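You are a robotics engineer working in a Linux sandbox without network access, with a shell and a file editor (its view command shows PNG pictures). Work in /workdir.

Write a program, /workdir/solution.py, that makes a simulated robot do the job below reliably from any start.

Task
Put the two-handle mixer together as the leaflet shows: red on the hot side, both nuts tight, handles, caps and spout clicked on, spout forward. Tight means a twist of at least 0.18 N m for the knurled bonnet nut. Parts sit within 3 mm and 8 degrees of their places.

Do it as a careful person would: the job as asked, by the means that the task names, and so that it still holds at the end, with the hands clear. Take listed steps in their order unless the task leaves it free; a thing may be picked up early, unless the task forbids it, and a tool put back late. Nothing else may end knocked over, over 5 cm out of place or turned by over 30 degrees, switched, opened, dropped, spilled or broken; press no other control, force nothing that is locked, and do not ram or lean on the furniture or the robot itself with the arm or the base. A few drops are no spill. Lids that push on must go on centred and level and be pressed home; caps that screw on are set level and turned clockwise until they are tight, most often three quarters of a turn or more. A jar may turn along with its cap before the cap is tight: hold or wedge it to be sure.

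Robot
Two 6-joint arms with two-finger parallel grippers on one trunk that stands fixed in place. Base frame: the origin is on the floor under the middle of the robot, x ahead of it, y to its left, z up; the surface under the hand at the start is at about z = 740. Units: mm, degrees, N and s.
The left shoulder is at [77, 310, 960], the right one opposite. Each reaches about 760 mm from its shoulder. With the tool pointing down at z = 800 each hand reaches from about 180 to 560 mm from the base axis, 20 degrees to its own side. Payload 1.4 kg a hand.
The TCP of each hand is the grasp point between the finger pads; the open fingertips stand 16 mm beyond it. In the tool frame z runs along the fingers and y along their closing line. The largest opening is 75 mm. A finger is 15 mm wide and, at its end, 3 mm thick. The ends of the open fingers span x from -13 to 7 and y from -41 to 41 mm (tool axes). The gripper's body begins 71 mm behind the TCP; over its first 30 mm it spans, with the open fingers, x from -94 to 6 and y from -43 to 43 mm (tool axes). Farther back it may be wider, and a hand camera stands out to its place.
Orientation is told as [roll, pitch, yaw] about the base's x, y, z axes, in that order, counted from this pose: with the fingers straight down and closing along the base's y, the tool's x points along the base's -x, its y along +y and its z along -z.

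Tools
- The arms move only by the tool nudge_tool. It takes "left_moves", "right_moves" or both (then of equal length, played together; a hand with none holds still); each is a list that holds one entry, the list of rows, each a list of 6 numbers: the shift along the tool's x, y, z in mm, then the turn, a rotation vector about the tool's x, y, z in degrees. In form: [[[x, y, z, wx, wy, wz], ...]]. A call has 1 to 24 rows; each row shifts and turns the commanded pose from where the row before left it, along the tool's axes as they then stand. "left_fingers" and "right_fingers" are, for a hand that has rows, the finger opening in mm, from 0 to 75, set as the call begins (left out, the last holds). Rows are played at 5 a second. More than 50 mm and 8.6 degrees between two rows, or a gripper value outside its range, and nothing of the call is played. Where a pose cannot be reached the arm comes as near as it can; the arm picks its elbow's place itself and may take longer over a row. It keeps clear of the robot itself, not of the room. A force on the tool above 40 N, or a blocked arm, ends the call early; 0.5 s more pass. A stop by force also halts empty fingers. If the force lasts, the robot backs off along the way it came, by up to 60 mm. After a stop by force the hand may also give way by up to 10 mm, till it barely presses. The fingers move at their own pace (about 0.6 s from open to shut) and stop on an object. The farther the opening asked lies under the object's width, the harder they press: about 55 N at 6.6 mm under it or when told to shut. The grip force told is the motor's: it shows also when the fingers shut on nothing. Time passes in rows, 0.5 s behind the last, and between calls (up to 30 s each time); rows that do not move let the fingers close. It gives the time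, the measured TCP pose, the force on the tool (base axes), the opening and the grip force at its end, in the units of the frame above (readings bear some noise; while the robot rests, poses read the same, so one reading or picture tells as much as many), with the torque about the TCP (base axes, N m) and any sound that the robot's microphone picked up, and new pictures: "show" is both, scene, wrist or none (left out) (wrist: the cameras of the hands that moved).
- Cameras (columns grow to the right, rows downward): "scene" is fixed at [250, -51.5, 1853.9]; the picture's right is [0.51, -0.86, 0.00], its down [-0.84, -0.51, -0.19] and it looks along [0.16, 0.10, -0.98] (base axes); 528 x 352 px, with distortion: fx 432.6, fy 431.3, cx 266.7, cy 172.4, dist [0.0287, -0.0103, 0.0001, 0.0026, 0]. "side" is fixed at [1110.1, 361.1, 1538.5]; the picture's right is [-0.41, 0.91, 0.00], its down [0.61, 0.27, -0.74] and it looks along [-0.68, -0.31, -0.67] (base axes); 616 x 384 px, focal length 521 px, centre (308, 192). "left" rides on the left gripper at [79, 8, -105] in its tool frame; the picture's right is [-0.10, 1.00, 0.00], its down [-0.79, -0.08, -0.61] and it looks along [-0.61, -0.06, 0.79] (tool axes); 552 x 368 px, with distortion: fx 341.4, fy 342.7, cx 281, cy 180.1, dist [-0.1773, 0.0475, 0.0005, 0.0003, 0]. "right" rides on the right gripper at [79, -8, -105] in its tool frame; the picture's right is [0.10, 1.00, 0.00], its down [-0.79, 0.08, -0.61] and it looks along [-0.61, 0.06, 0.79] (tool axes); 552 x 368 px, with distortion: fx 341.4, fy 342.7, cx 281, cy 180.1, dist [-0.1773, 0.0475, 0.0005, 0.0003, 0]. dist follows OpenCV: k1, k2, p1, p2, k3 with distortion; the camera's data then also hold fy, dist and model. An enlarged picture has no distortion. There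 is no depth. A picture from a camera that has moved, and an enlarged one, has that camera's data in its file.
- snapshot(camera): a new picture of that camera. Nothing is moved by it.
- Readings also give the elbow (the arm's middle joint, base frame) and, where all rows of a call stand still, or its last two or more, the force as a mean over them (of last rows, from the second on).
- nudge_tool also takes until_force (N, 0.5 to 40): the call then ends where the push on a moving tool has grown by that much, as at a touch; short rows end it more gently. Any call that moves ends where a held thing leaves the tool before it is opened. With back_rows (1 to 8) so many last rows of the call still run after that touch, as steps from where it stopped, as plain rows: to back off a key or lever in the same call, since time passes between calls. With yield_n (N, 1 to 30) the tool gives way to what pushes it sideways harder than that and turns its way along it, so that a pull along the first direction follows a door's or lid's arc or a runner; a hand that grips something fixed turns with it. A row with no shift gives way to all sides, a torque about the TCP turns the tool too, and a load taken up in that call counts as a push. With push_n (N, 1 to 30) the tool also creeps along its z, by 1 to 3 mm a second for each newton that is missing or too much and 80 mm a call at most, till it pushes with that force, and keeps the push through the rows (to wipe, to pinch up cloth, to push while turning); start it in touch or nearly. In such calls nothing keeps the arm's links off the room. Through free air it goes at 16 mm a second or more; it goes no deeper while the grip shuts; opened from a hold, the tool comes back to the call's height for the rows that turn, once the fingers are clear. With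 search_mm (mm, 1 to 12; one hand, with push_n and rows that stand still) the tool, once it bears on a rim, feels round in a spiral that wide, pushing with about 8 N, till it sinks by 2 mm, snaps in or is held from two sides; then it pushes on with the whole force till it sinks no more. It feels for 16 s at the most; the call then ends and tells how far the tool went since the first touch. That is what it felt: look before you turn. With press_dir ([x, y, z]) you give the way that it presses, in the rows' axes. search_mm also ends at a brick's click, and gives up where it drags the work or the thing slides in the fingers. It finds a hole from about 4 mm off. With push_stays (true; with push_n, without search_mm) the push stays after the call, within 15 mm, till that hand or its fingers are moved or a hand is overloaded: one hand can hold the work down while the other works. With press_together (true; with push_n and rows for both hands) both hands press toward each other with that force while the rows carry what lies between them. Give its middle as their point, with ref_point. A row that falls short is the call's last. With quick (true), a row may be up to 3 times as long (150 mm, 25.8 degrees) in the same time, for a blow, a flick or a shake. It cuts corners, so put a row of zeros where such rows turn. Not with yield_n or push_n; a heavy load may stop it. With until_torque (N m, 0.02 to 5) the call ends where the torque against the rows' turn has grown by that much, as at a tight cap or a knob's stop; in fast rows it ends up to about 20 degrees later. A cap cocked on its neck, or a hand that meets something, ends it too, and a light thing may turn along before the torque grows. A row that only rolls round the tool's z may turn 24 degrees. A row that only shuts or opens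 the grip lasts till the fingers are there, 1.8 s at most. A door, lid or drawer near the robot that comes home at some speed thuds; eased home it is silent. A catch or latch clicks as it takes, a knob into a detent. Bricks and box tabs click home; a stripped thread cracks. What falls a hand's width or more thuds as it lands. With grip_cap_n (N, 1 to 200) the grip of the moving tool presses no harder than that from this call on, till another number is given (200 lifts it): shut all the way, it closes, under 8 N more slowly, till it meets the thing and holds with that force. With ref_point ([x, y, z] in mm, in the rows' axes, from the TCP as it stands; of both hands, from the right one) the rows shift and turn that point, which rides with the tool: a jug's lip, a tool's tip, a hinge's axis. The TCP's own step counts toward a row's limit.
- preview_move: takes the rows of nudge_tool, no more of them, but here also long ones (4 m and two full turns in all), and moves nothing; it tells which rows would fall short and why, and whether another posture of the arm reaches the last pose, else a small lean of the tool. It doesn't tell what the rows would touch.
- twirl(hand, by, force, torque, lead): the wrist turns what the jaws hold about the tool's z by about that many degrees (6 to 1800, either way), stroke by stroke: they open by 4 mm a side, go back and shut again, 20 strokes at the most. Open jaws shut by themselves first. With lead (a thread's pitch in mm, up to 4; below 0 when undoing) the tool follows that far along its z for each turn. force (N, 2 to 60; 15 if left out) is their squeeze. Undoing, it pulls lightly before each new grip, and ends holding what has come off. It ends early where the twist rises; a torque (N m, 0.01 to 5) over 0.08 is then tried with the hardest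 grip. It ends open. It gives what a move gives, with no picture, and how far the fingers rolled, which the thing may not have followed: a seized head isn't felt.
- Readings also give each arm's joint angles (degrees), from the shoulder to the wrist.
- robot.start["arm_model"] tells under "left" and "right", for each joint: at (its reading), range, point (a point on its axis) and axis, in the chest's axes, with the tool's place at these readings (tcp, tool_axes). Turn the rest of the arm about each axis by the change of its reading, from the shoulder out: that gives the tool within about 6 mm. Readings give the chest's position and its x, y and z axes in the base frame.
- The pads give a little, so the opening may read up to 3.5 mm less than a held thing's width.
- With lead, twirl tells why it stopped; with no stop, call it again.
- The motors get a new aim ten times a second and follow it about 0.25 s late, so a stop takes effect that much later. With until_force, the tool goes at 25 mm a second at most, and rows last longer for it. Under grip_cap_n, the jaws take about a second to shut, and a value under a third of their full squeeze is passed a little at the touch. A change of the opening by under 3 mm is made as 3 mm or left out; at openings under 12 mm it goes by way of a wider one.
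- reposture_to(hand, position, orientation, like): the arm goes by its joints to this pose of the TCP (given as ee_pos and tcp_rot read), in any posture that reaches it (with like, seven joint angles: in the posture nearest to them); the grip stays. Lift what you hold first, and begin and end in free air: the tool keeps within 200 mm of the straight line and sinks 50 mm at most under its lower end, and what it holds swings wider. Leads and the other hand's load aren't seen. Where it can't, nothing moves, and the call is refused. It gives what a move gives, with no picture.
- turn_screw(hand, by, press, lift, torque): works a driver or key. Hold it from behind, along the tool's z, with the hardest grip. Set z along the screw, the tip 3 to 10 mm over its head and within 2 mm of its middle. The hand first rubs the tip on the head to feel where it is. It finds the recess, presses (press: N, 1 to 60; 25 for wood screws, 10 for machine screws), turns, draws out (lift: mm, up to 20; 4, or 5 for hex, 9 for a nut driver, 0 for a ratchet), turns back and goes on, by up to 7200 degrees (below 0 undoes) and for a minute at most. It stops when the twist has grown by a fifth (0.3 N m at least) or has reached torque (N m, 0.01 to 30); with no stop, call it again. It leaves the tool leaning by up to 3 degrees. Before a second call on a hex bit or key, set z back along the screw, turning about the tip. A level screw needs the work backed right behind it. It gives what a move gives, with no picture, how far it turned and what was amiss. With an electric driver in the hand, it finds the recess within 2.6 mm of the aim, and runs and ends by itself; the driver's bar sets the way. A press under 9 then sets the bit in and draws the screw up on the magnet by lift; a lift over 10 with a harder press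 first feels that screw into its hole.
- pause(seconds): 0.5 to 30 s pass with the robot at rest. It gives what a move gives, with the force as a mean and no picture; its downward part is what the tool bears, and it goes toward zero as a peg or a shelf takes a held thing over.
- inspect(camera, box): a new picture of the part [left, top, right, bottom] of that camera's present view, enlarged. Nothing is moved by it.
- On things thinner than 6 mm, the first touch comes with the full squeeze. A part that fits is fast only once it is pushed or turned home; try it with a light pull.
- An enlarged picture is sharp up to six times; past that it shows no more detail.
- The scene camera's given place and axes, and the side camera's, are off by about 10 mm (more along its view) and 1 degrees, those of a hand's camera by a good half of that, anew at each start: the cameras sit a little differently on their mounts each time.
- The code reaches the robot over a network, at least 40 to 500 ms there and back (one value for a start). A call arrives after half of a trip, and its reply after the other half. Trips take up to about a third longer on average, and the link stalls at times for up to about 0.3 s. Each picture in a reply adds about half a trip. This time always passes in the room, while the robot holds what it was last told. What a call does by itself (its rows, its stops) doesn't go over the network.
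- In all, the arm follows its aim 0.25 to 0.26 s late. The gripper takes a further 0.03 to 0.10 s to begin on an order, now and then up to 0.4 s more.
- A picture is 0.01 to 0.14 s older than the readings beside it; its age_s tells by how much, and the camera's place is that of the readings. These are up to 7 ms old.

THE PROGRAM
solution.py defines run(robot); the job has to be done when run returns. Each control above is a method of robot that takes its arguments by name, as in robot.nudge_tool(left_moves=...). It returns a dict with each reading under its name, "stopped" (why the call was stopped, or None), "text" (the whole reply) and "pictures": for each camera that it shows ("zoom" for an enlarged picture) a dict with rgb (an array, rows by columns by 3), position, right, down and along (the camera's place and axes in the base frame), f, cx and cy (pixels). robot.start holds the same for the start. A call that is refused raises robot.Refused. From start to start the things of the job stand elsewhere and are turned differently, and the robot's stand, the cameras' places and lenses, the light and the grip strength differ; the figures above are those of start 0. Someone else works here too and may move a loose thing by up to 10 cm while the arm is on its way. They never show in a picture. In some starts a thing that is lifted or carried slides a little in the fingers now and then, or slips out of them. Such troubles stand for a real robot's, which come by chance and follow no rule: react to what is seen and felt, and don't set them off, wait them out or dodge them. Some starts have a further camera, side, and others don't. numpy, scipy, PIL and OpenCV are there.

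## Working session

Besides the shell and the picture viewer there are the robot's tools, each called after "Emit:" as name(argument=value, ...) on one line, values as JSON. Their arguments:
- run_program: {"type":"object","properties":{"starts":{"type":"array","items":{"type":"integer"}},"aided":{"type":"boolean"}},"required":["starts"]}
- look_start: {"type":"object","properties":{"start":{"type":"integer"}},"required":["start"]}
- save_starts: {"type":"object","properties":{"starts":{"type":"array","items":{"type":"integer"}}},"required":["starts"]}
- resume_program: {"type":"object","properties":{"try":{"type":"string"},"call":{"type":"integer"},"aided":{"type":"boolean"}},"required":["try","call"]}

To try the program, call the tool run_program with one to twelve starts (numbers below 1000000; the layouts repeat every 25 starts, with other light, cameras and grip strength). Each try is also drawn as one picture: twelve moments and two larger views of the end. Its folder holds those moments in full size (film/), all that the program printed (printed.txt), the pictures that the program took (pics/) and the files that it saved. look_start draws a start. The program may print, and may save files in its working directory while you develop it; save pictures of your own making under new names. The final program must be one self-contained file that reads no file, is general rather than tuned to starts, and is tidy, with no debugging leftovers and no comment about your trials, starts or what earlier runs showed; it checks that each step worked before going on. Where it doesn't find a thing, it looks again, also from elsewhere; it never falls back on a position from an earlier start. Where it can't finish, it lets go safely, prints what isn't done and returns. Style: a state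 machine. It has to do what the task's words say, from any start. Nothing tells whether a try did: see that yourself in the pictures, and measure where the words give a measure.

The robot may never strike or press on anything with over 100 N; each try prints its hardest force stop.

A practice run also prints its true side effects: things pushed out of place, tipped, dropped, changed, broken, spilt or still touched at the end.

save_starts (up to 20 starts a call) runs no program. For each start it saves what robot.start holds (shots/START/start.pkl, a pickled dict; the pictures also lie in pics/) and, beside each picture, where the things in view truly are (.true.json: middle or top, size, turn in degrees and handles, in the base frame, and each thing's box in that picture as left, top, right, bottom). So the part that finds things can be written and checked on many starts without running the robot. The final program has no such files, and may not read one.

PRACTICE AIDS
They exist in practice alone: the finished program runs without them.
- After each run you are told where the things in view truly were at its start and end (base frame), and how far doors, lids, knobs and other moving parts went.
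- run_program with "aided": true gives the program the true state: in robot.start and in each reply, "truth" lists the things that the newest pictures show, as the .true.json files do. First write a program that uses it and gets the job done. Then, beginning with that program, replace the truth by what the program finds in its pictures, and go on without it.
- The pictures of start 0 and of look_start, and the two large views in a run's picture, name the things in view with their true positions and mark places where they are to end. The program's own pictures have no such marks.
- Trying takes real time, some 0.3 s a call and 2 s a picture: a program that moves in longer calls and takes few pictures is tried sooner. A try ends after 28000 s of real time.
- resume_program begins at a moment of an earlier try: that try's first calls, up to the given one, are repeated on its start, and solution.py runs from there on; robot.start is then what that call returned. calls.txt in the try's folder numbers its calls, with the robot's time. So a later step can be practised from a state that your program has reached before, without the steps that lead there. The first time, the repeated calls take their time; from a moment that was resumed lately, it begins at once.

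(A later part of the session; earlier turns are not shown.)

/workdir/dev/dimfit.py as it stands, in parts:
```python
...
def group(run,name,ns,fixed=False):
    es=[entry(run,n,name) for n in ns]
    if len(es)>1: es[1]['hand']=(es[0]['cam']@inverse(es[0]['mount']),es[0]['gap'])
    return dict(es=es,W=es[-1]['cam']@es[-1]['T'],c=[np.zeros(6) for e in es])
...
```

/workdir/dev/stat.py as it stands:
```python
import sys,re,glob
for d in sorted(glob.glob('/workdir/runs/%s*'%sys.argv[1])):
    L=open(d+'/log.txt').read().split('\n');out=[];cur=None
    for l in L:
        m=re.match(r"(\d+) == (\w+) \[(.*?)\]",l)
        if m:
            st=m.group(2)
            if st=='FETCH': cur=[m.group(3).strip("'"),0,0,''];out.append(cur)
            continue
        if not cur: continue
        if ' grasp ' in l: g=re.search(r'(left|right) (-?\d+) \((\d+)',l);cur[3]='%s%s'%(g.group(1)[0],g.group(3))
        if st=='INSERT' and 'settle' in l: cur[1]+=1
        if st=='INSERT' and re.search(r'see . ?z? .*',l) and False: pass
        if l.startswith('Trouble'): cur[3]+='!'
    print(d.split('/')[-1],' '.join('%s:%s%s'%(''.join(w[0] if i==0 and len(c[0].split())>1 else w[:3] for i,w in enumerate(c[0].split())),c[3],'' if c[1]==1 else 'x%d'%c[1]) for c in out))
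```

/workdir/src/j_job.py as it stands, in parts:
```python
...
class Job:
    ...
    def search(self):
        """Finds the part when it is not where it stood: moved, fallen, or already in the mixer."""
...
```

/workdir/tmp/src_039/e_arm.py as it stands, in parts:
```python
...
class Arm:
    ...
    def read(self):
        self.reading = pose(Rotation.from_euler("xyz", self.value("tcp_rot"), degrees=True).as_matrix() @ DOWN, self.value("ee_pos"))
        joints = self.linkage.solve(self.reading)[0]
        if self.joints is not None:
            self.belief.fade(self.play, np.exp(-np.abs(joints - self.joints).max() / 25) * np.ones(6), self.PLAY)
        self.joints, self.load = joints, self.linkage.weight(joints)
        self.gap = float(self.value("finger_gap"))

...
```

Emit:
run_program(starts=[64,65,52,51,61,73,69,31,33,35])

```text
start 64: the program ran to its end; ended at 1571 s after 1231 calls; force stops 0; side effects: none; picture: runs/042_start64/film.png
truly, at the start (base frame, mm): faucet body middle [541.0, 12.0, 783.0], turned 75.0 degrees; rubber seat middle [429.0, 140.0, 745.0], turned 68.0 degrees; hot cartridge middle [600.0, 280.0, 775.0], turned -90.0 degrees; cover bell middle [525.0, 340.0, 768.0], turned -90.0 degrees; rubber seat middle [445.0, -330.0, 749.0], turned -90.0 degrees; cold cartridge middle [600.0, -265.0, 775.0], turned -90.0 degrees; cover bell middle [525.0, -210.0, 768.0], turned -90.0 degrees; drain lift rod middle [600.0, 210.0, 794.0], turned -90.0 degrees; knurled bonnet nut middle [381.0, 188.0, 748.0], turned -176.0 degrees; red banded handle middle [508.0, 219.0, 759.0], turned -136.0 degrees; hot index cap middle [364.0, 393.0, 748.0], turned 122.0 degrees; knurled bonnet nut middle [450.0, -270.0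, 752.0], turned -90.0 degrees; blue banded handle middle [525.0, -290.0, 759.0], turned -90.0 degrees; cold index cap middle [384.0, -196.0, 748.0], turned -84.0 degrees; faucet spout middle [564.0, -335.0, 801.0], turned -90.0 degrees; faucet fittings tray middle [525.0, -270.0, 754.0], turned -90.0 degrees
truly, at the end (base frame, mm): faucet body middle [303.0, -11.0, 783.0], turned -86.0 degrees; hot cartridge middle [297.0, 65.0, 833.0], turned -136.0 degrees; cover bell middle [297.0, 66.0, 816.0], turned -135.0 degrees; cold cartridge middle [309.0, -86.0, 833.0], turned -46.0 degrees; cover bell middle [309.0, -86.0, 816.0], turned -61.0 degrees; drain lift rod middle [326.0, -9.0, 842.0], turned -101.0 degrees; knurled bonnet nut middle [297.0, 65.0, 827.0], turned 146.0 degrees; red banded handle middle [297.0, 65.0, 864.0], turned 178.0 degrees; hot index cap middle [297.0, 65.0, 881.0], turned 61.0 degrees; knurled bonnet nut middle [309.0, -86.0, 827.0], turned -55.0 degrees; blue banded handle middle [309.0, -86.0, 864.0], turned -121.0 degrees; cold index cap middle [309.0, -86.0, 881.0], turned -54.0 degrees; faucet spout middle [269.0, -14.0, 850.0], turned -85.0 degrees; faucet fittings tray middle [523.0, -270.0, 754.0], turned -90.0 degrees; faucet tray middle [525.0, 280.0, 754.0], turned -90.0 degrees
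The mixer is put together.
calls 1231 real 3363 s cpu 179

start 65: the program ran to its end; ended at 1565 s after 1120 calls; force stops 0; side effects: none; picture: runs/042_start65/film.png
truly, at the start (base frame, mm): faucet body middle [561.0, 20.0, 783.0], turned -90.0 degrees; rubber seat middle [378.0, 168.0, 745.0], turned -157.0 degrees; hot cartridge middle [600.0, 280.0, 775.0], turned -90.0 degrees; cover bell middle [525.0, 340.0, 768.0], turned -90.0 degrees; rubber seat middle [445.0, -330.0, 749.0], turned -90.0 degrees; cold cartridge middle [600.0, -265.0, 775.0], turned -90.0 degrees; cover bell middle [525.0, -210.0, 768.0], turned -90.0 degrees; drain lift rod middle [600.0, 210.0, 794.0], turned -90.0 degrees; knurled bonnet nut middle [444.0, 261.0, 752.0], turned -10.0 degrees; red banded handle middle [512.0, 222.0, 759.0], turned 114.0 degrees; hot index cap middle [304.0, 412.0, 748.0], turned -157.0 degrees; knurled bonnet nut middle [424.0, -257.0, 752.0], turned -13.0 degrees; blue banded handle middle [525.0, -290.0, 759.0], turned -90.0 degrees; cold index cap middle [296.0, -166.0, 748.0], turned 82.0 degrees; faucet spout middle [564.0, -335.0, 801.0], turned -90.0 degrees; faucet tray middle [525.0, 280.0, 754.0], turned -90.0 degrees
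truly, at the end (base frame, mm): faucet body middle [308.0, 3.0, 783.0], turned -95.0 degrees; rubber seat middle [314.0, 78.0, 797.0], turned -172.0 degrees; hot cartridge middle [315.0, 78.0, 833.0], turned -135.0 degrees; cover bell middle [314.0, 79.0, 816.0], turned -135.0 degrees; cold cartridge middle [302.0, -73.0, 833.0], turned -45.0 degrees; cover bell middle [302.0, -74.0, 816.0], turned -60.0 degrees; drain lift rod middle [332.0, -1.0, 842.0], turned -110.0 degrees; knurled bonnet nut middle [315.0, 79.0, 827.0], turned -79.0 degrees; red banded handle middle [315.0, 78.0, 864.0], turned 85.0 degrees; hot index cap middle [315.0, 78.0, 881.0], turned 129.0 degrees; knurled bonnet nut middle [302.0, -73.0, 827.0], turned 25.0 degrees; blue banded handle middle [302.0, -73.0, 864.0], turned -119.0 degrees; cold index cap middle [302.0, -73.0, 881.0], turned 113.0 degrees; faucet spout middle [274.0, 6.0, 850.0], turned -95.0 degrees; faucet tray middle [525.0, 280.0, 754.0], turned -90.0 degrees; faucet fittings tray middle [523.0, -270.0, 754.0], turned -90.0 degrees
The mixer is put together.
calls 1120 real 3421 s cpu 173

start 52: the program ran to its end; ended at 1466 s after 1155 calls; force stops 0; side effects: none; picture: runs/042_start52/film.png
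truly, at the start (base frame, mm): faucet body middle [515.0, 19.0, 783.0], turned -96.0 degrees; rubber seat middle [395.0, 251.0, 745.0], turned 8.0 degrees; hot cartridge middle [600.0, 280.0, 775.0], turned -90.0 degrees; cover bell middle [525.0, 340.0, 768.0], turned -90.0 degrees; rubber seat middle [445.0, -330.0, 749.0], turned -90.0 degrees; cold cartridge middle [600.0, -265.0, 775.0], turned -90.0 degrees; cover bell middle [525.0, -210.0, 768.0], turned -90.0 degrees; drain lift rod middle [600.0, 210.0, 794.0], turned -90.0 degrees; knurled bonnet nut middle [381.0, 190.0, 748.0], turned 0.0 degrees; red banded handle middle [496.0, 196.0, 759.0], turned -94.0 degrees; hot index cap middle [405.0, 411.0, 748.0], turned -12.0 degrees; knurled bonnet nut middle [382.0, -175.0, 748.0], turned -101.0 degrees; blue banded handle middle [525.0, -290.0, 759.0], turned -90.0 degrees; cold index cap middle [473.0, -150.0, 749.0], turned 100.0 degrees; faucet spout middle [564.0, -335.0, 801.0], turned -90.0 degrees; faucet fittings tray middle [525.0, -270.0, 754.0], turned -90.0 degrees
truly, at the end (base frame, mm): faucet body middle [308.0, 2.0, 783.0], turned -102.0 degrees; hot cartridge middle [323.0, 77.0, 833.0], turned -131.0 degrees; cover bell middle [323.0, 77.0, 816.0], turned -133.0 degrees; cold cartridge middle [292.0, -72.0, 833.0], turned -41.0 degrees; cover bell middle [292.0, -73.0, 816.0], turned -56.0 degrees; drain lift rod middle [332.0, -4.0, 842.0], turned -117.0 degrees; knurled bonnet nut middle [323.0, 77.0, 827.0], turned -35.0 degrees; red banded handle middle [323.0, 77.0, 864.0], turned -61.0 degrees; hot index cap middle [323.0, 77.0, 881.0], turned -128.0 degrees; knurled bonnet nut middle [292.0, -72.0, 827.0], turned -72.0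 degrees; blue banded handle middle [292.0, -72.0, 864.0], turned -116.0 degrees; cold index cap middle [292.0, -71.0, 882.0], turned 59.0 degrees; faucet spout middle [274.0, 9.0, 850.0], turned -102.0 degrees; faucet tray middle [525.0, 280.0, 754.0], turned -90.0 degrees; faucet fittings tray middle [520.0, -269.0, 754.0], turned -91.0 degrees
The mixer is put together.
calls 1155 real 3258 s cpu 176

start 51: the program ran to its end; ended at 1656 s after 1247 calls; force stops 0; side effects: none; picture: runs/042_start51/film.png
truly, at the start (base frame, mm): faucet body middle [540.0, -10.0, 783.0], turned -99.0 degrees; rubber seat middle [396.0, 196.0, 745.0], turned 156.0 degrees; hot cartridge middle [600.0, 280.0, 775.0], turned -90.0 degrees; cover bell middle [525.0, 340.0, 768.0], turned -90.0 degrees; rubber seat middle [445.0, -330.0, 749.0], turned -90.0 degrees; cold cartridge middle [600.0, -265.0, 775.0], turned -90.0 degrees; cover bell middle [525.0, -210.0, 768.0], turned -90.0 degrees; drain lift rod middle [600.0, 210.0, 794.0], turned -90.0 degrees; knurled bonnet nut middle [450.0, 280.0, 752.0], turned -90.0 degrees; red banded handle middle [530.0, 185.0, 759.0], turned -111.0 degrees; hot index cap middle [418.0, 357.0, 752.0], turned -177.0 degrees; knurled bonnet nut middle [450.0, -270.0, 752.0], turned -90.0 degrees; blue banded handle middle [525.0, -290.0, 759.0], turned -90.0 degrees; cold index cap middle [404.0, -132.0, 748.0], turned -98.0 degrees; faucet spout middle [564.0, -335.0, 801.0], turned -90.0 degrees; faucet fittings tray middle [525.0, -270.0, 754.0], turned -90.0 degrees
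truly, at the end (base frame, mm): faucet body middle [320.0, 6.0, 783.0], turned -84.0 degrees; hot cartridge middle [312.0, 82.0, 833.0], turned -135.0 degrees; cover bell middle [312.0, 82.0, 816.0], turned -134.0 degrees; cold cartridge middle [327.0, -69.0, 833.0], turned -45.0 degrees; cover bell middle [326.0, -70.0, 816.0], turned 11.0 degrees; drain lift rod middle [341.0, 10.0, 842.0], turned -89.0 degrees; knurled bonnet nut middle [312.0, 82.0, 827.0], turned -143.0 degrees; red banded handle middle [312.0, 82.0, 864.0], turned -171.0 degrees; hot index cap middle [312.0, 82.0, 881.0], turned 108.0 degrees; knurled bonnet nut middle [328.0, -69.0, 827.0], turned -53.0 degrees; blue banded handle middle [327.0, -69.0, 864.0], turned -119.0 degrees; cold index cap middle [327.0, -69.0, 881.0], turned -53.0 degrees; faucet spout middle [285.0, 3.0, 850.0], turned -85.0 degrees; faucet fittings tray middle [523.0, -270.0, 754.0], turned -91.0 degrees; faucet tray middle [525.0, 278.0, 754.0], turned -90.0 degrees
Trouble: the cold bell is not where it was.
Trouble: the right hand was stopped on its way.
Trouble: the right hand was stopped on its way.
The mixer is put together.
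calls 1247 real 3550 s cpu 233

start 61: the program ran to its end; ended at 1425 s after 1153 calls; force stops 0; side effects: none; picture: runs/042_start61/film.png
truly, at the start (base frame, mm): faucet body middle [533.0, 14.0, 783.0], turned -77.0 degrees; rubber seat middle [437.0, 278.0, 749.0], turned 72.0 degrees; hot cartridge middle [600.0, 280.0, 775.0], turned -90.0 degrees; cover bell middle [525.0, 340.0, 768.0], turned -90.0 degrees; rubber seat middle [448.0, -323.0, 749.0], turned -86.0 degrees; cold cartridge middle [598.0, -247.0, 775.0], turned -86.0 degrees; cover bell middle [519.0, -198.0, 768.0], turned -86.0 degrees; drain lift rod middle [600.0, 210.0, 794.0], turned -90.0 degrees; knurled bonnet nut middle [376.0, 249.0, 748.0], turned 3.0 degrees; red banded handle middle [549.0, 214.0, 759.0], turned 101.0 degrees; hot index cap middle [395.0, 327.0, 750.0], turned -162.0 degrees; knurled bonnet nut middle [448.0, -263.0, 752.0], turned -86.0 degrees; blue banded handle middle [525.0, -277.0, 759.0], turned -86.0 degrees; cold index cap middle [417.0, -194.0, 752.0], turned -87.0 degrees; faucet spout middle [567.0, -319.0, 801.0], turned -86.0 degrees; faucet fittings tray middle [523.0, -257.0, 754.0], turned -86.0 degrees
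truly, at the end (base frame, mm): faucet body middle [307.0, 2.0, 783.0], turned -85.0 degrees; rubber seat middle [301.0, 77.0, 797.0], turned 29.0 degrees; hot cartridge middle [301.0, 77.0, 833.0], turned -136.0 degrees; cover bell middle [301.0, 78.0, 816.0], turned -136.0 degrees; rubber seat middle [314.0, -74.0, 797.0], turned 18.0 degrees; cold cartridge middle [313.0, -74.0, 833.0], turned -40.0 degrees; cover bell middle [314.0, -74.0, 816.0], turned -59.0 degrees; drain lift rod middle [330.0, 2.0, 842.0], turned -101.0 degrees; knurled bonnet nut middle [301.0, 77.0, 827.0], turned -37.0 degrees; red banded handle middle [301.0, 77.0, 864.0], turned 70.0 degrees; hot index cap middle [301.0, 77.0, 881.0], turned 150.0 degrees; knurled bonnet nut middle [313.0, -74.0, 827.0], turned -65.0 degrees; blue banded handle middle [313.0, -74.0, 864.0], turned -117.0 degrees; cold index cap middle [313.0, -74.0, 881.0], turned -42.0 degrees; faucet spout middle [273.0, -2.0, 850.0], turned -85.0 degrees; faucet tray middle [524.0, 280.0, 754.0], turned -90.0 degrees
The mixer is put together.
calls 1153 real 3195 s cpu 174

start 73: the program ran to its end; ended at 1496 s after 1128 calls; force stops 0; side effects: none; picture: runs/042_start73/film.png
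truly, at the start (base frame, mm): faucet body middle [513.0, -91.0, 783.0], turned -96.0 degrees; rubber seat middle [375.0, 200.0, 745.0], turned -147.0 degrees; hot cartridge middle [600.0, 180.0, 775.0], turned -90.0 degrees; cover bell middle [525.0, 240.0, 768.0], turned -90.0 degrees; rubber seat middle [445.0, -430.0, 749.0], turned -90.0 degrees; cold cartridge middle [600.0, -365.0, 775.0], turned -90.0 degrees; cover bell middle [525.0, -310.0, 768.0], turned -90.0 degrees; drain lift rod middle [600.0, 110.0, 794.0], turned -90.0 degrees; knurled bonnet nut middle [389.0, 36.0, 748.0], turned 36.0 degrees; red banded handle middle [525.0, 160.0, 759.0], turned -90.0 degrees; hot index cap middle [398.0, 300.0, 748.0], turned -3.0 degrees; knurled bonnet nut middle [440.0, -383.0, 752.0], turned 46.0 degrees; blue banded handle middle [525.0, -390.0, 759.0], turned -90.0 degrees; cold index cap middle [395.0, -259.0, 750.0], turned -112.0 degrees; faucet spout middle [564.0, -435.0, 801.0], turned -90.0 degrees; faucet fittings tray middle [525.0, -370.0, 754.0], turned -90.0 degrees
truly, at the end (base frame, mm): faucet body middle [265.0, -23.0, 783.0], turned -85.0 degrees; rubber seat middle [258.0, 52.0, 797.0], turned 173.0 degrees; hot cartridge middle [258.0, 52.0, 833.0], turned -132.0 degrees; cover bell middle [258.0, 52.0, 816.0], turned -130.0 degrees; rubber seat middle [272.0, -98.0, 797.0], turned 7.0 degrees; cold cartridge middle [272.0, -98.0, 833.0], turned -44.0 degrees; cover bell middle [273.0, -99.0, 816.0], turned -45.0 degrees; drain lift rod middle [288.0, -21.0, 842.0], turned -101.0 degrees; knurled bonnet nut middle [258.0, 52.0, 827.0], turned 4.0 degrees; red banded handle middle [258.0, 52.0, 864.0], turned -159.0 degrees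; hot index cap middle [258.0, 52.0, 881.0], turned -13.0 degrees; knurled bonnet nut middle [272.0, -99.0, 827.0], turned 53.0 degrees; blue banded handle middle [272.0, -98.0, 864.0], turned -119.0 degrees; cold index cap middle [272.0, -98.0, 881.0], turned -45.0 degrees; faucet spout middle [230.0, -26.0, 850.0], turned -85.0 degrees; faucet fittings tray middle [524.0, -369.0, 754.0], turned -90.0 degrees
The mixer is put together.
calls 1128 real 3363 s cpu 177

start 69: the program ran to its end; ended at 1687 s after 1205 calls; force stops 0; side effects: none; picture: runs/042_start69/film.png
truly, at the start (base frame, mm): faucet body middle [529.0, -125.0, 783.0], turned -151.0 degrees; rubber seat middle [434.0, 142.0, 749.0], turned 104.0 degrees; hot cartridge middle [600.0, 180.0, 775.0], turned -90.0 degrees; cover bell middle [525.0, 240.0, 768.0], turned -90.0 degrees; rubber seat middle [446.0, -427.0, 749.0], turned -90.0 degrees; cold cartridge middle [602.0, -363.0, 775.0], turned -90.0 degrees; cover bell middle [527.0, -307.0, 768.0], turned -90.0 degrees; drain lift rod middle [600.0, 110.0, 794.0], turned -90.0 degrees; knurled bonnet nut middle [377.0, 92.0, 748.0], turned -147.0 degrees; red banded handle middle [525.0, 160.0, 759.0], turned -90.0 degrees; hot index cap middle [362.0, 327.0, 748.0], turned -22.0 degrees; knurled bonnet nut middle [430.0, -288.0, 752.0], turned 164.0 degrees; blue banded handle middle [526.0, -387.0, 759.0], turned -90.0 degrees; cold index cap middle [383.0, -366.0, 748.0], turned 106.0 degrees; faucet spout middle [565.0, -433.0, 801.0], turned -90.0 degrees; faucet fittings tray middle [527.0, -367.0, 754.0], turned -91.0 degrees
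truly, at the end (base frame, mm): faucet body middle [272.0, -54.0, 783.0], turned -94.0 degrees; rubber seat middle [277.0, 21.0, 797.0], turned 64.0 degrees; hot cartridge middle [277.0, 22.0, 833.0], turned -129.0 degrees; cover bell middle [276.0, 21.0, 816.0], turned -144.0 degrees; rubber seat middle [266.0, -130.0, 797.0], turned -8.0 degrees; cold cartridge middle [267.0, -130.0, 833.0], turned -43.0 degrees; cover bell middle [267.0, -131.0, 816.0], turned -44.0 degrees; drain lift rod middle [297.0, -55.0, 842.0], turned -109.0 degrees; knurled bonnet nut middle [277.0, 21.0, 827.0], turned 165.0 degrees; red banded handle middle [277.0, 22.0, 864.0], turned -159.0 degrees; hot index cap middle [277.0, 22.0, 881.0], turned -102.0 degrees; knurled bonnet nut middle [267.0, -130.0, 827.0], turned -157.0 degrees; blue banded handle middle [267.0, -130.0, 864.0], turned -119.0 degrees; cold index cap middle [267.0, -130.0, 881.0], turned -156.0 degrees; faucet spout middle [237.0, -52.0, 850.0], turned -94.0 degrees; faucet fittings tray middle [524.0, -367.0, 754.0], turned -91.0 degrees
Trouble: the fingers did not close cleanly on the hot cap.
Trouble: the cold cap is not where it was.
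The mixer is put together.
calls 1205 real 3516 s cpu 202

start 31: the program ran to its end; ended at 1578 s after 1296 calls; force stops 0; side effects: none; picture: runs/042_start31/film.png
truly, at the start (base frame, mm): faucet body middle [553.0, 19.0, 783.0], turned 78.0 degrees; rubber seat middle [377.0, 142.0, 745.0], turned -177.0 degrees; hot cartridge middle [600.0, 280.0, 775.0], turned -90.0 degrees; cover bell middle [525.0, 340.0, 768.0], turned -90.0 degrees; rubber seat middle [445.0, -330.0, 749.0], turned -90.0 degrees; cold cartridge middle [600.0, -265.0, 775.0], turned -90.0 degrees; cover bell middle [525.0, -210.0, 768.0], turned -90.0 degrees; drain lift rod middle [600.0, 210.0, 794.0], turned -90.0 degrees; knurled bonnet nut middle [381.0, 236.0, 748.0], turned 20.0 degrees; red banded handle middle [495.0, 233.0, 759.0], turned -60.0 degrees; hot index cap middle [344.0, 414.0, 748.0], turned 106.0 degrees; knurled bonnet nut middle [448.0, -281.0, 752.0], turned 8.0 degrees; blue banded handle middle [525.0, -290.0, 759.0], turned -90.0 degrees; cold index cap middle [395.0, -226.0, 750.0], turned 98.0 degrees; faucet spout middle [564.0, -335.0, 801.0], turned -90.0 degrees; faucet tray middle [525.0, 280.0, 754.0], turned -90.0 degrees
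truly, at the end (base frame, mm): faucet body middle [282.0, -6.0, 783.0], turned -94.0 degrees; rubber seat middle [287.0, 69.0, 797.0], turned 162.0 degrees; hot cartridge middle [288.0, 69.0, 833.0], turned -134.0 degrees; cover bell middle [288.0, 70.0, 816.0], turned -134.0 degrees; cold cartridge middle [277.0, -82.0, 833.0], turned -44.0 degrees; cover bell middle [277.0, -83.0, 816.0], turned -58.0 degrees; drain lift rod middle [306.0, -10.0, 842.0], turned -109.0 degrees; knurled bonnet nut middle [287.0, 69.0, 827.0], turned -17.0 degrees; red banded handle middle [288.0, 69.0, 864.0], turned -88.0 degrees; hot index cap middle [288.0, 69.0, 881.0], turned 48.0 degrees; knurled bonnet nut middle [277.0, -82.0, 827.0], turned 17.0 degrees; blue banded handle middle [277.0, -82.0, 864.0], turned -118.0 degrees; cold index cap middle [277.0, -82.0, 881.0], turned 145.0 degrees; faucet spout middle [248.0, -5.0, 850.0], turned -93.0 degrees; faucet fittings tray middle [523.0, -270.0, 754.0], turned -90.0 degrees; faucet tray middle [524.0, 280.0, 754.0], turned -90.0 degrees
The mixer is put together.
calls 1296 real 3400 s cpu 191

start 33: the program ran to its end; ended at 1886 s after 1473 calls; force stops 0; side effects: none; picture: runs/042_start33/film.png
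truly, at the start (base frame, mm): faucet body middle [532.0, 11.0, 783.0], turned -82.0 degrees; rubber seat middle [375.0, 165.0, 745.0], turned 30.0 degrees; hot cartridge middle [618.0, 285.0, 775.0], turned -93.0 degrees; cover bell middle [546.0, 349.0, 768.0], turned -93.0 degrees; rubber seat middle [445.0, -330.0, 749.0], turned -90.0 degrees; cold cartridge middle [600.0, -265.0, 775.0], turned -90.0 degrees; cover bell middle [525.0, -210.0, 768.0], turned -90.0 degrees; drain lift rod middle [613.0, 215.0, 794.0], turned -93.0 degrees; knurled bonnet nut middle [453.0, 277.0, 752.0], turned 80.0 degrees; red banded handle middle [546.0, 200.0, 759.0], turned -170.0 degrees; hot index cap middle [453.0, 378.0, 752.0], turned 22.0 degrees; knurled bonnet nut middle [383.0, -297.0, 748.0], turned -100.0 degrees; blue banded handle middle [525.0, -290.0, 759.0], turned -90.0 degrees; cold index cap middle [464.0, -235.0, 752.0], turned 40.0 degrees; faucet spout middle [564.0, -335.0, 801.0], turned -90.0 degrees; faucet tray middle [543.0, 289.0, 754.0], turned -93.0 degrees
truly, at the end (base frame, mm): faucet body middle [304.0, -8.0, 783.0], turned -78.0 degrees; rubber seat middle [287.0, 67.0, 797.0], turned 15.0 degrees; hot cartridge middle [287.0, 66.0, 833.0], turned -141.0 degrees; cover bell middle [286.0, 67.0, 816.0], turned -142.0 degrees; rubber seat middle [319.0, -82.0, 797.0], turned 174.0 degrees; cold cartridge middle [320.0, -82.0, 833.0], turned -47.0 degrees; cover bell middle [319.0, -82.0, 816.0], turned -63.0 degrees; drain lift rod middle [324.0, -1.0, 842.0], turned -95.0 degrees; knurled bonnet nut middle [287.0, 66.0, 827.0], turned 24.0 degrees; red banded handle middle [287.0, 66.0, 864.0], turned -144.0 degrees; hot index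 cap middle [287.0, 66.0, 881.0], turned -26.0 degrees; knurled bonnet nut middle [320.0, -82.0, 827.0], turned -68.0 degrees; blue banded handle middle [320.0, -82.0, 864.0], turned -122.0 degrees; cold index cap middle [320.0, -82.0, 881.0], turned 68.0 degrees; faucet spout middle [270.0, -16.0, 850.0], turned -77.0 degrees; faucet fittings tray middle [523.0, -270.0, 754.0], turned -90.0 degrees
Trouble: the cold seat does not go in.
Trouble: the cold seat does not go in.
The mixer is put together.
calls 1473 real 4059 s cpu 212

start 35: the program ran to its end; ended at 1501 s after 1178 calls; force stops 0; side effects: none; picture: runs/042_start35/film.png
truly, at the start (base frame, mm): faucet body middle [527.0, 17.0, 783.0], turned -102.0 degrees; rubber seat middle [385.0, 189.0, 745.0], turned -92.0 degrees; hot cartridge middle [606.0, 278.0, 775.0], turned -91.0 degrees; cover bell middle [532.0, 339.0, 768.0], turned -91.0 degrees; rubber seat middle [445.0, -332.0, 749.0], turned -87.0 degrees; cold cartridge middle [597.0, -260.0, 775.0], turned -87.0 degrees; cover bell middle [519.0, -208.0, 768.0], turned -87.0 degrees; drain lift rod middle [605.0, 208.0, 794.0], turned -91.0 degrees; knurled bonnet nut middle [378.0, 283.0, 748.0], turned -65.0 degrees; red banded handle middle [530.0, 259.0, 759.0], turned -91.0 degrees; hot index cap middle [374.0, 426.0, 748.0], turned 28.0 degrees; knurled bonnet nut middle [466.0, -248.0, 752.0], turned 4.0 degrees; blue banded handle middle [523.0, -288.0, 759.0], turned -87.0 degrees; cold index cap middle [423.0, -191.0, 752.0], turned 7.0 degrees; faucet spout middle [564.0, -331.0, 801.0], turned -87.0 degrees; faucet tray middle [531.0, 279.0, 754.0], turned -91.0 degrees
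truly, at the end (base frame, mm): faucet body middle [304.0, 0.0, 783.0], turned -94.0 degrees; rubber seat middle [310.0, 75.0, 797.0], turned -150.0 degrees; hot cartridge middle [310.0, 75.0, 833.0], turned -135.0 degrees; cover bell middle [309.0, 76.0, 816.0], turned -135.0 degrees; rubber seat middle [299.0, -77.0, 797.0], turned 22.0 degrees; cold cartridge middle [299.0, -76.0, 833.0], turned -40.0 degrees; cover bell middle [299.0, -76.0, 816.0], turned -57.0 degrees; drain lift rod middle [327.0, -2.0, 842.0], turned -110.0 degrees; knurled bonnet nut middle [310.0, 75.0, 827.0], turned -116.0 degrees; red banded handle middle [310.0, 75.0, 864.0], turned -149.0 degrees; hot index cap middle [310.0, 75.0, 881.0], turned -46.0 degrees; knurled bonnet nut middle [299.0, -76.0, 827.0], turned 75.0 degrees; blue banded handle middle [299.0, -76.0, 864.0], turned -117.0 degrees; cold index cap middle [299.0, -76.0, 881.0], turned 38.0 degrees; faucet spout middle [270.0, 2.0, 850.0], turned -94.0 degrees; faucet fittings tray middle [518.0, -267.0, 754.0], turned -88.0 degrees
The mixer is put together.
calls 1178 real 3312 s cpu 176
```

```bash
cd /workdir; python3 dev/stat.py 042; cat > dev/chk.py <<'P'
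import sys,glob,re,pickle,numpy as np
for d in sorted(glob.glob('/workdir/runs/%s_*'%sys.argv[1])):
    txt=open(d+'/log.txt').read().split('\n');cur='';snaps=[];tq=[];wells=[];free=[];other=[]
    for i,l in enumerate(txt):
        m=re.search(r"== \w+ \['([^']*)'",l)
        if m: cur=m.group(1)
        h=re.search(r'heard: ([^|]*)',l)
        if h: (snaps if 'snap' in h.group(1) else other).append(cur.replace('hot ','h').replace('cold ','c')[:4]+('' if 'snap' in h.group(1) else ':'+h.group(1).strip()))
        if ' well ' in l: wells.append(round(float(l.split()[-1])))
        if ' free ' in l: free=[float(re.findall(r'-?\d+\.\d+',l)[-1])]
        if ' stroke ' in l: last=float(l.split()[3]);free.append(last)
        if ' extra ' in l: ex=float(l.split()[-1])
        if ' tight ' in l: tq.append('%.2f(free %.2f, %d deg)'%(ex,np.median(free[:-1]),float(l.split()[-1])))
    print(d.split('_')[-1],'snaps',snaps,'wells',wells,'torque',tq,other,re.findall(r'mem=(\d+)',' '.join(txt))[-1:])
P
python3 dev/chk.py 042; awk '/== INSERT \[.cold cap/{f=1} /== SURVEY \[.spout/{f=0} f' runs/042_start52/log.txt | cut -c1-170
```

```text
042_start31 hsea: csea: hcar: ccar: hnut: cnut: hbel: cbel: hhan: chan: hcap: ccap: spo: rod:
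042_start33 hsea: csea:!!x16 csea: hcar: ccar: hnut: cnut: hbel: cbel: hhan: chan: hcap: ccap: spo: rod:
042_start35 hsea: csea: hcar: ccar: hnut: cnut: hbel: cbel: hhan: chan: hcap: ccap: spo: rod:
042_start51 hsea: csea: hcar: ccar: hnut: cnut: hbel: cbel:!x0 cbel:!x0 cbel:!x0 cbel: hhan: chan: hcap: ccap: spo: rod:
042_start52 hsea: csea: hcar: ccar: hnut: cnut: hbel: cbel: hhan: chan: hcap: ccap: spo: rod:
042_start61 hsea: csea: hcar: ccar: hnut: cnut: hbel: cbel: hhan: chan: hcap: ccap: spo: rod:
042_start64 hsea: csea: hcar: ccar: hnut: cnut: hbel: cbel: hhan: chan: hcap: ccap: spo: rod:
042_start65 hsea: csea: hcar: ccar: hnut: cnut: hbel: cbel: hhan: chan: hcap: ccap: spo: rod:
042_start69 hsea: csea: hcar: ccar: hnut: cnut: hbel: cbel: hhan: chan: hcap:!x0 hcap: ccap:!x0 ccap: spo: rod:
042_start73 hsea: csea: hcar: ccar: hnut: cnut: hbel: cbel: hhan: chan: hcap: ccap: spo: rod:
start31 snaps ['hhan', 'chan', 'hcap', 'ccap', 'spou'] wells [39, 1, 40, 1] torque ['0.41(free 0.09, 1092 deg)', '0.44(free 0.07, 1091 deg)'] [] ['277']
start33 snaps ['hhan', 'chan', 'hcap', 'ccap', 'spou'] wells [85, 2, 74, 74, 1] torque ['0.56(free 0.09, 1094 deg)', '0.43(free 0.11, 1095 deg)'] [] ['318']
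start35 snaps ['hhan', 'chan', 'hcap', 'ccap', 'spou'] wells [42, 1, 61, 1] torque ['0.39(free 0.07, 1089 deg)', '0.36(free 0.07, 1105 deg)'] [] ['281']
start51 snaps ['hhan', 'chan', 'hcap', 'ccap', 'spou'] wells [14, 5, 14, 4] torque ['0.46(free 0.10, 1089 deg)', '0.41(free 0.09, 1092 deg)'] [] ['340']
start52 snaps ['hhan', 'chan', 'hcap', 'ccap', 'spou'] wells [70, 2, 58, 1] torque ['0.43(free 0.11, 1101 deg)', '0.35(free 0.06, 1102 deg)'] ['ccap:pop'] ['286']
start61 snaps ['hhan', 'chan', 'hcap', 'ccap', 'spou'] wells [51, 1, 51, 1] torque ['0.43(free 0.09, 1101 deg)', '0.40(free 0.09, 1094 deg)'] [] ['275']
start64 snaps ['hhan', 'chan', 'hcap', 'ccap', 'spou'] wells [67, 2, 52, 1] torque ['0.43(free 0.10, 1095 deg)', '0.43(free 0.10, 1090 deg)'] [] ['282']
start65 snaps ['hhan', 'chan', 'hcap', 'ccap', 'spou'] wells [64, 2, 65, 1] torque ['0.46(free 0.09, 1092 deg)', '0.41(free 0.10, 1094 deg)'] [] ['282']
start69 snaps ['hhan', 'chan', 'hcap', 'ccap', 'spou'] wells [51, 1, 75, 3] torque ['0.45(free 0.08, 1099 deg)', '0.42(free 0.11, 1093 deg)'] [] ['282']
start73 snaps ['hhan', 'chan', 'hcap', 'ccap', 'spou'] wells [52, 1, 53, 1] torque ['0.38(free 0.09, 1091 deg)', '0.39(free 0.10, 1097 deg)'] [] ['280']
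988 == INSERT ['cold cap'] t=1252 real=2759 cpu=153 mem=286
992   see body 0.23 rz:0.45 lz:0.00(0x) moved [ 0. -0.  0.  0.  0.  0.]
992   see cold handle 0.56 rz:0.53 lz:0.59 moved [ 0.1 -0.  -0.1  0.  -0.1 -0. ]
992   see cold cap 0.57 rz:0.54 lz:0.60 | rz:0.55 lz:0.60 | lz:0.60 rz:0.54 moved [ 0.   0.  -0.1 -0.3  0.  -0. ]
995    settle 2 [-0.2 -0.1 -0.6] [ 0.   0.   0.  -0.7  0.3  0. ]
996    lower 139.4 [ -0.2   1.4 141.8] [-0.3  0.9  1.2]
997    lower 136.4 [  0.1   1.6 139.2] [-0.1  0.   1.3]
998    lower 133.4 [ -0.4   1.2 137. ] [4.7 3.2 2.8]
999    lower 130.4 [  0.3   0.9 136.5] [1.6 1.3 3.5]
1000    lower 127.4 [ -0.1  -0.4 134.6] [1.5 0.  2.4]
1001    lower 124.4 [ -0.1   0.5 132.8] [0.4 1.1 5.3]
1002    lower 121.4 [ -0.    0.6 132.6] [0.1 1.  8. ]
1002 == FASTEN ['cold cap'] t=1269 real=2798 cpu=155 mem=286
1003    press 8 [-0.34 -0.99 -0.54] [1.  0.8 8.9]
1004    press 11 [-1.01 -1.07 -0.91] [-2.2 -3.3  8.9]
1005    press 14 [-0.72 -1.81 -0.95] [ 0.  -0.2 13.8]
1006    press 17 [-0.87 -2.02 -1.32] [ 0.7  0.5 18.9]
1007    press 20 [-1.68 -3.58 -2.39] [-0.2  0.2 21.2]
1008    press 23 [-3.26 -5.42 -6.58] [-0.3 -0.1 23. ]
1009    press 26 [-3.35 -6.33 -7.08] [-1.7 -0.3 24.9]
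   [1010] nudge_tool: heard: snap
1010    press 29 [-3.96 -6.23 -7.6 ] [-0.3  0.4 27.9]
   [1011] nudge_tool: heard: pop
1011 == CHECK ['cold cap'] t=1285 real=2868 cpu=155 mem=286
1014   see body 0.44 r:0.44 | r:0.45 moved [ 0. -0.  0.  0.  0.  0.]
1016   see body 0.23 rz:0.46 lz:0.00(0x) moved [ 0. -0.  0.  0.  0. -0.]
1016   see cold cap 0.65 rz:0.69 lz:0.60 moved [-0.2 -0.1  0.4  0.1 -0.1  0. ]
1016    INSPECT cold cap 0.6472185872195859 [-0.41 -0.26 -0.34  0.16 -0.33 60.17]
1016 == ADVANCE ['cold cap'] t=1291 real=2881 cpu=156 mem=286
```

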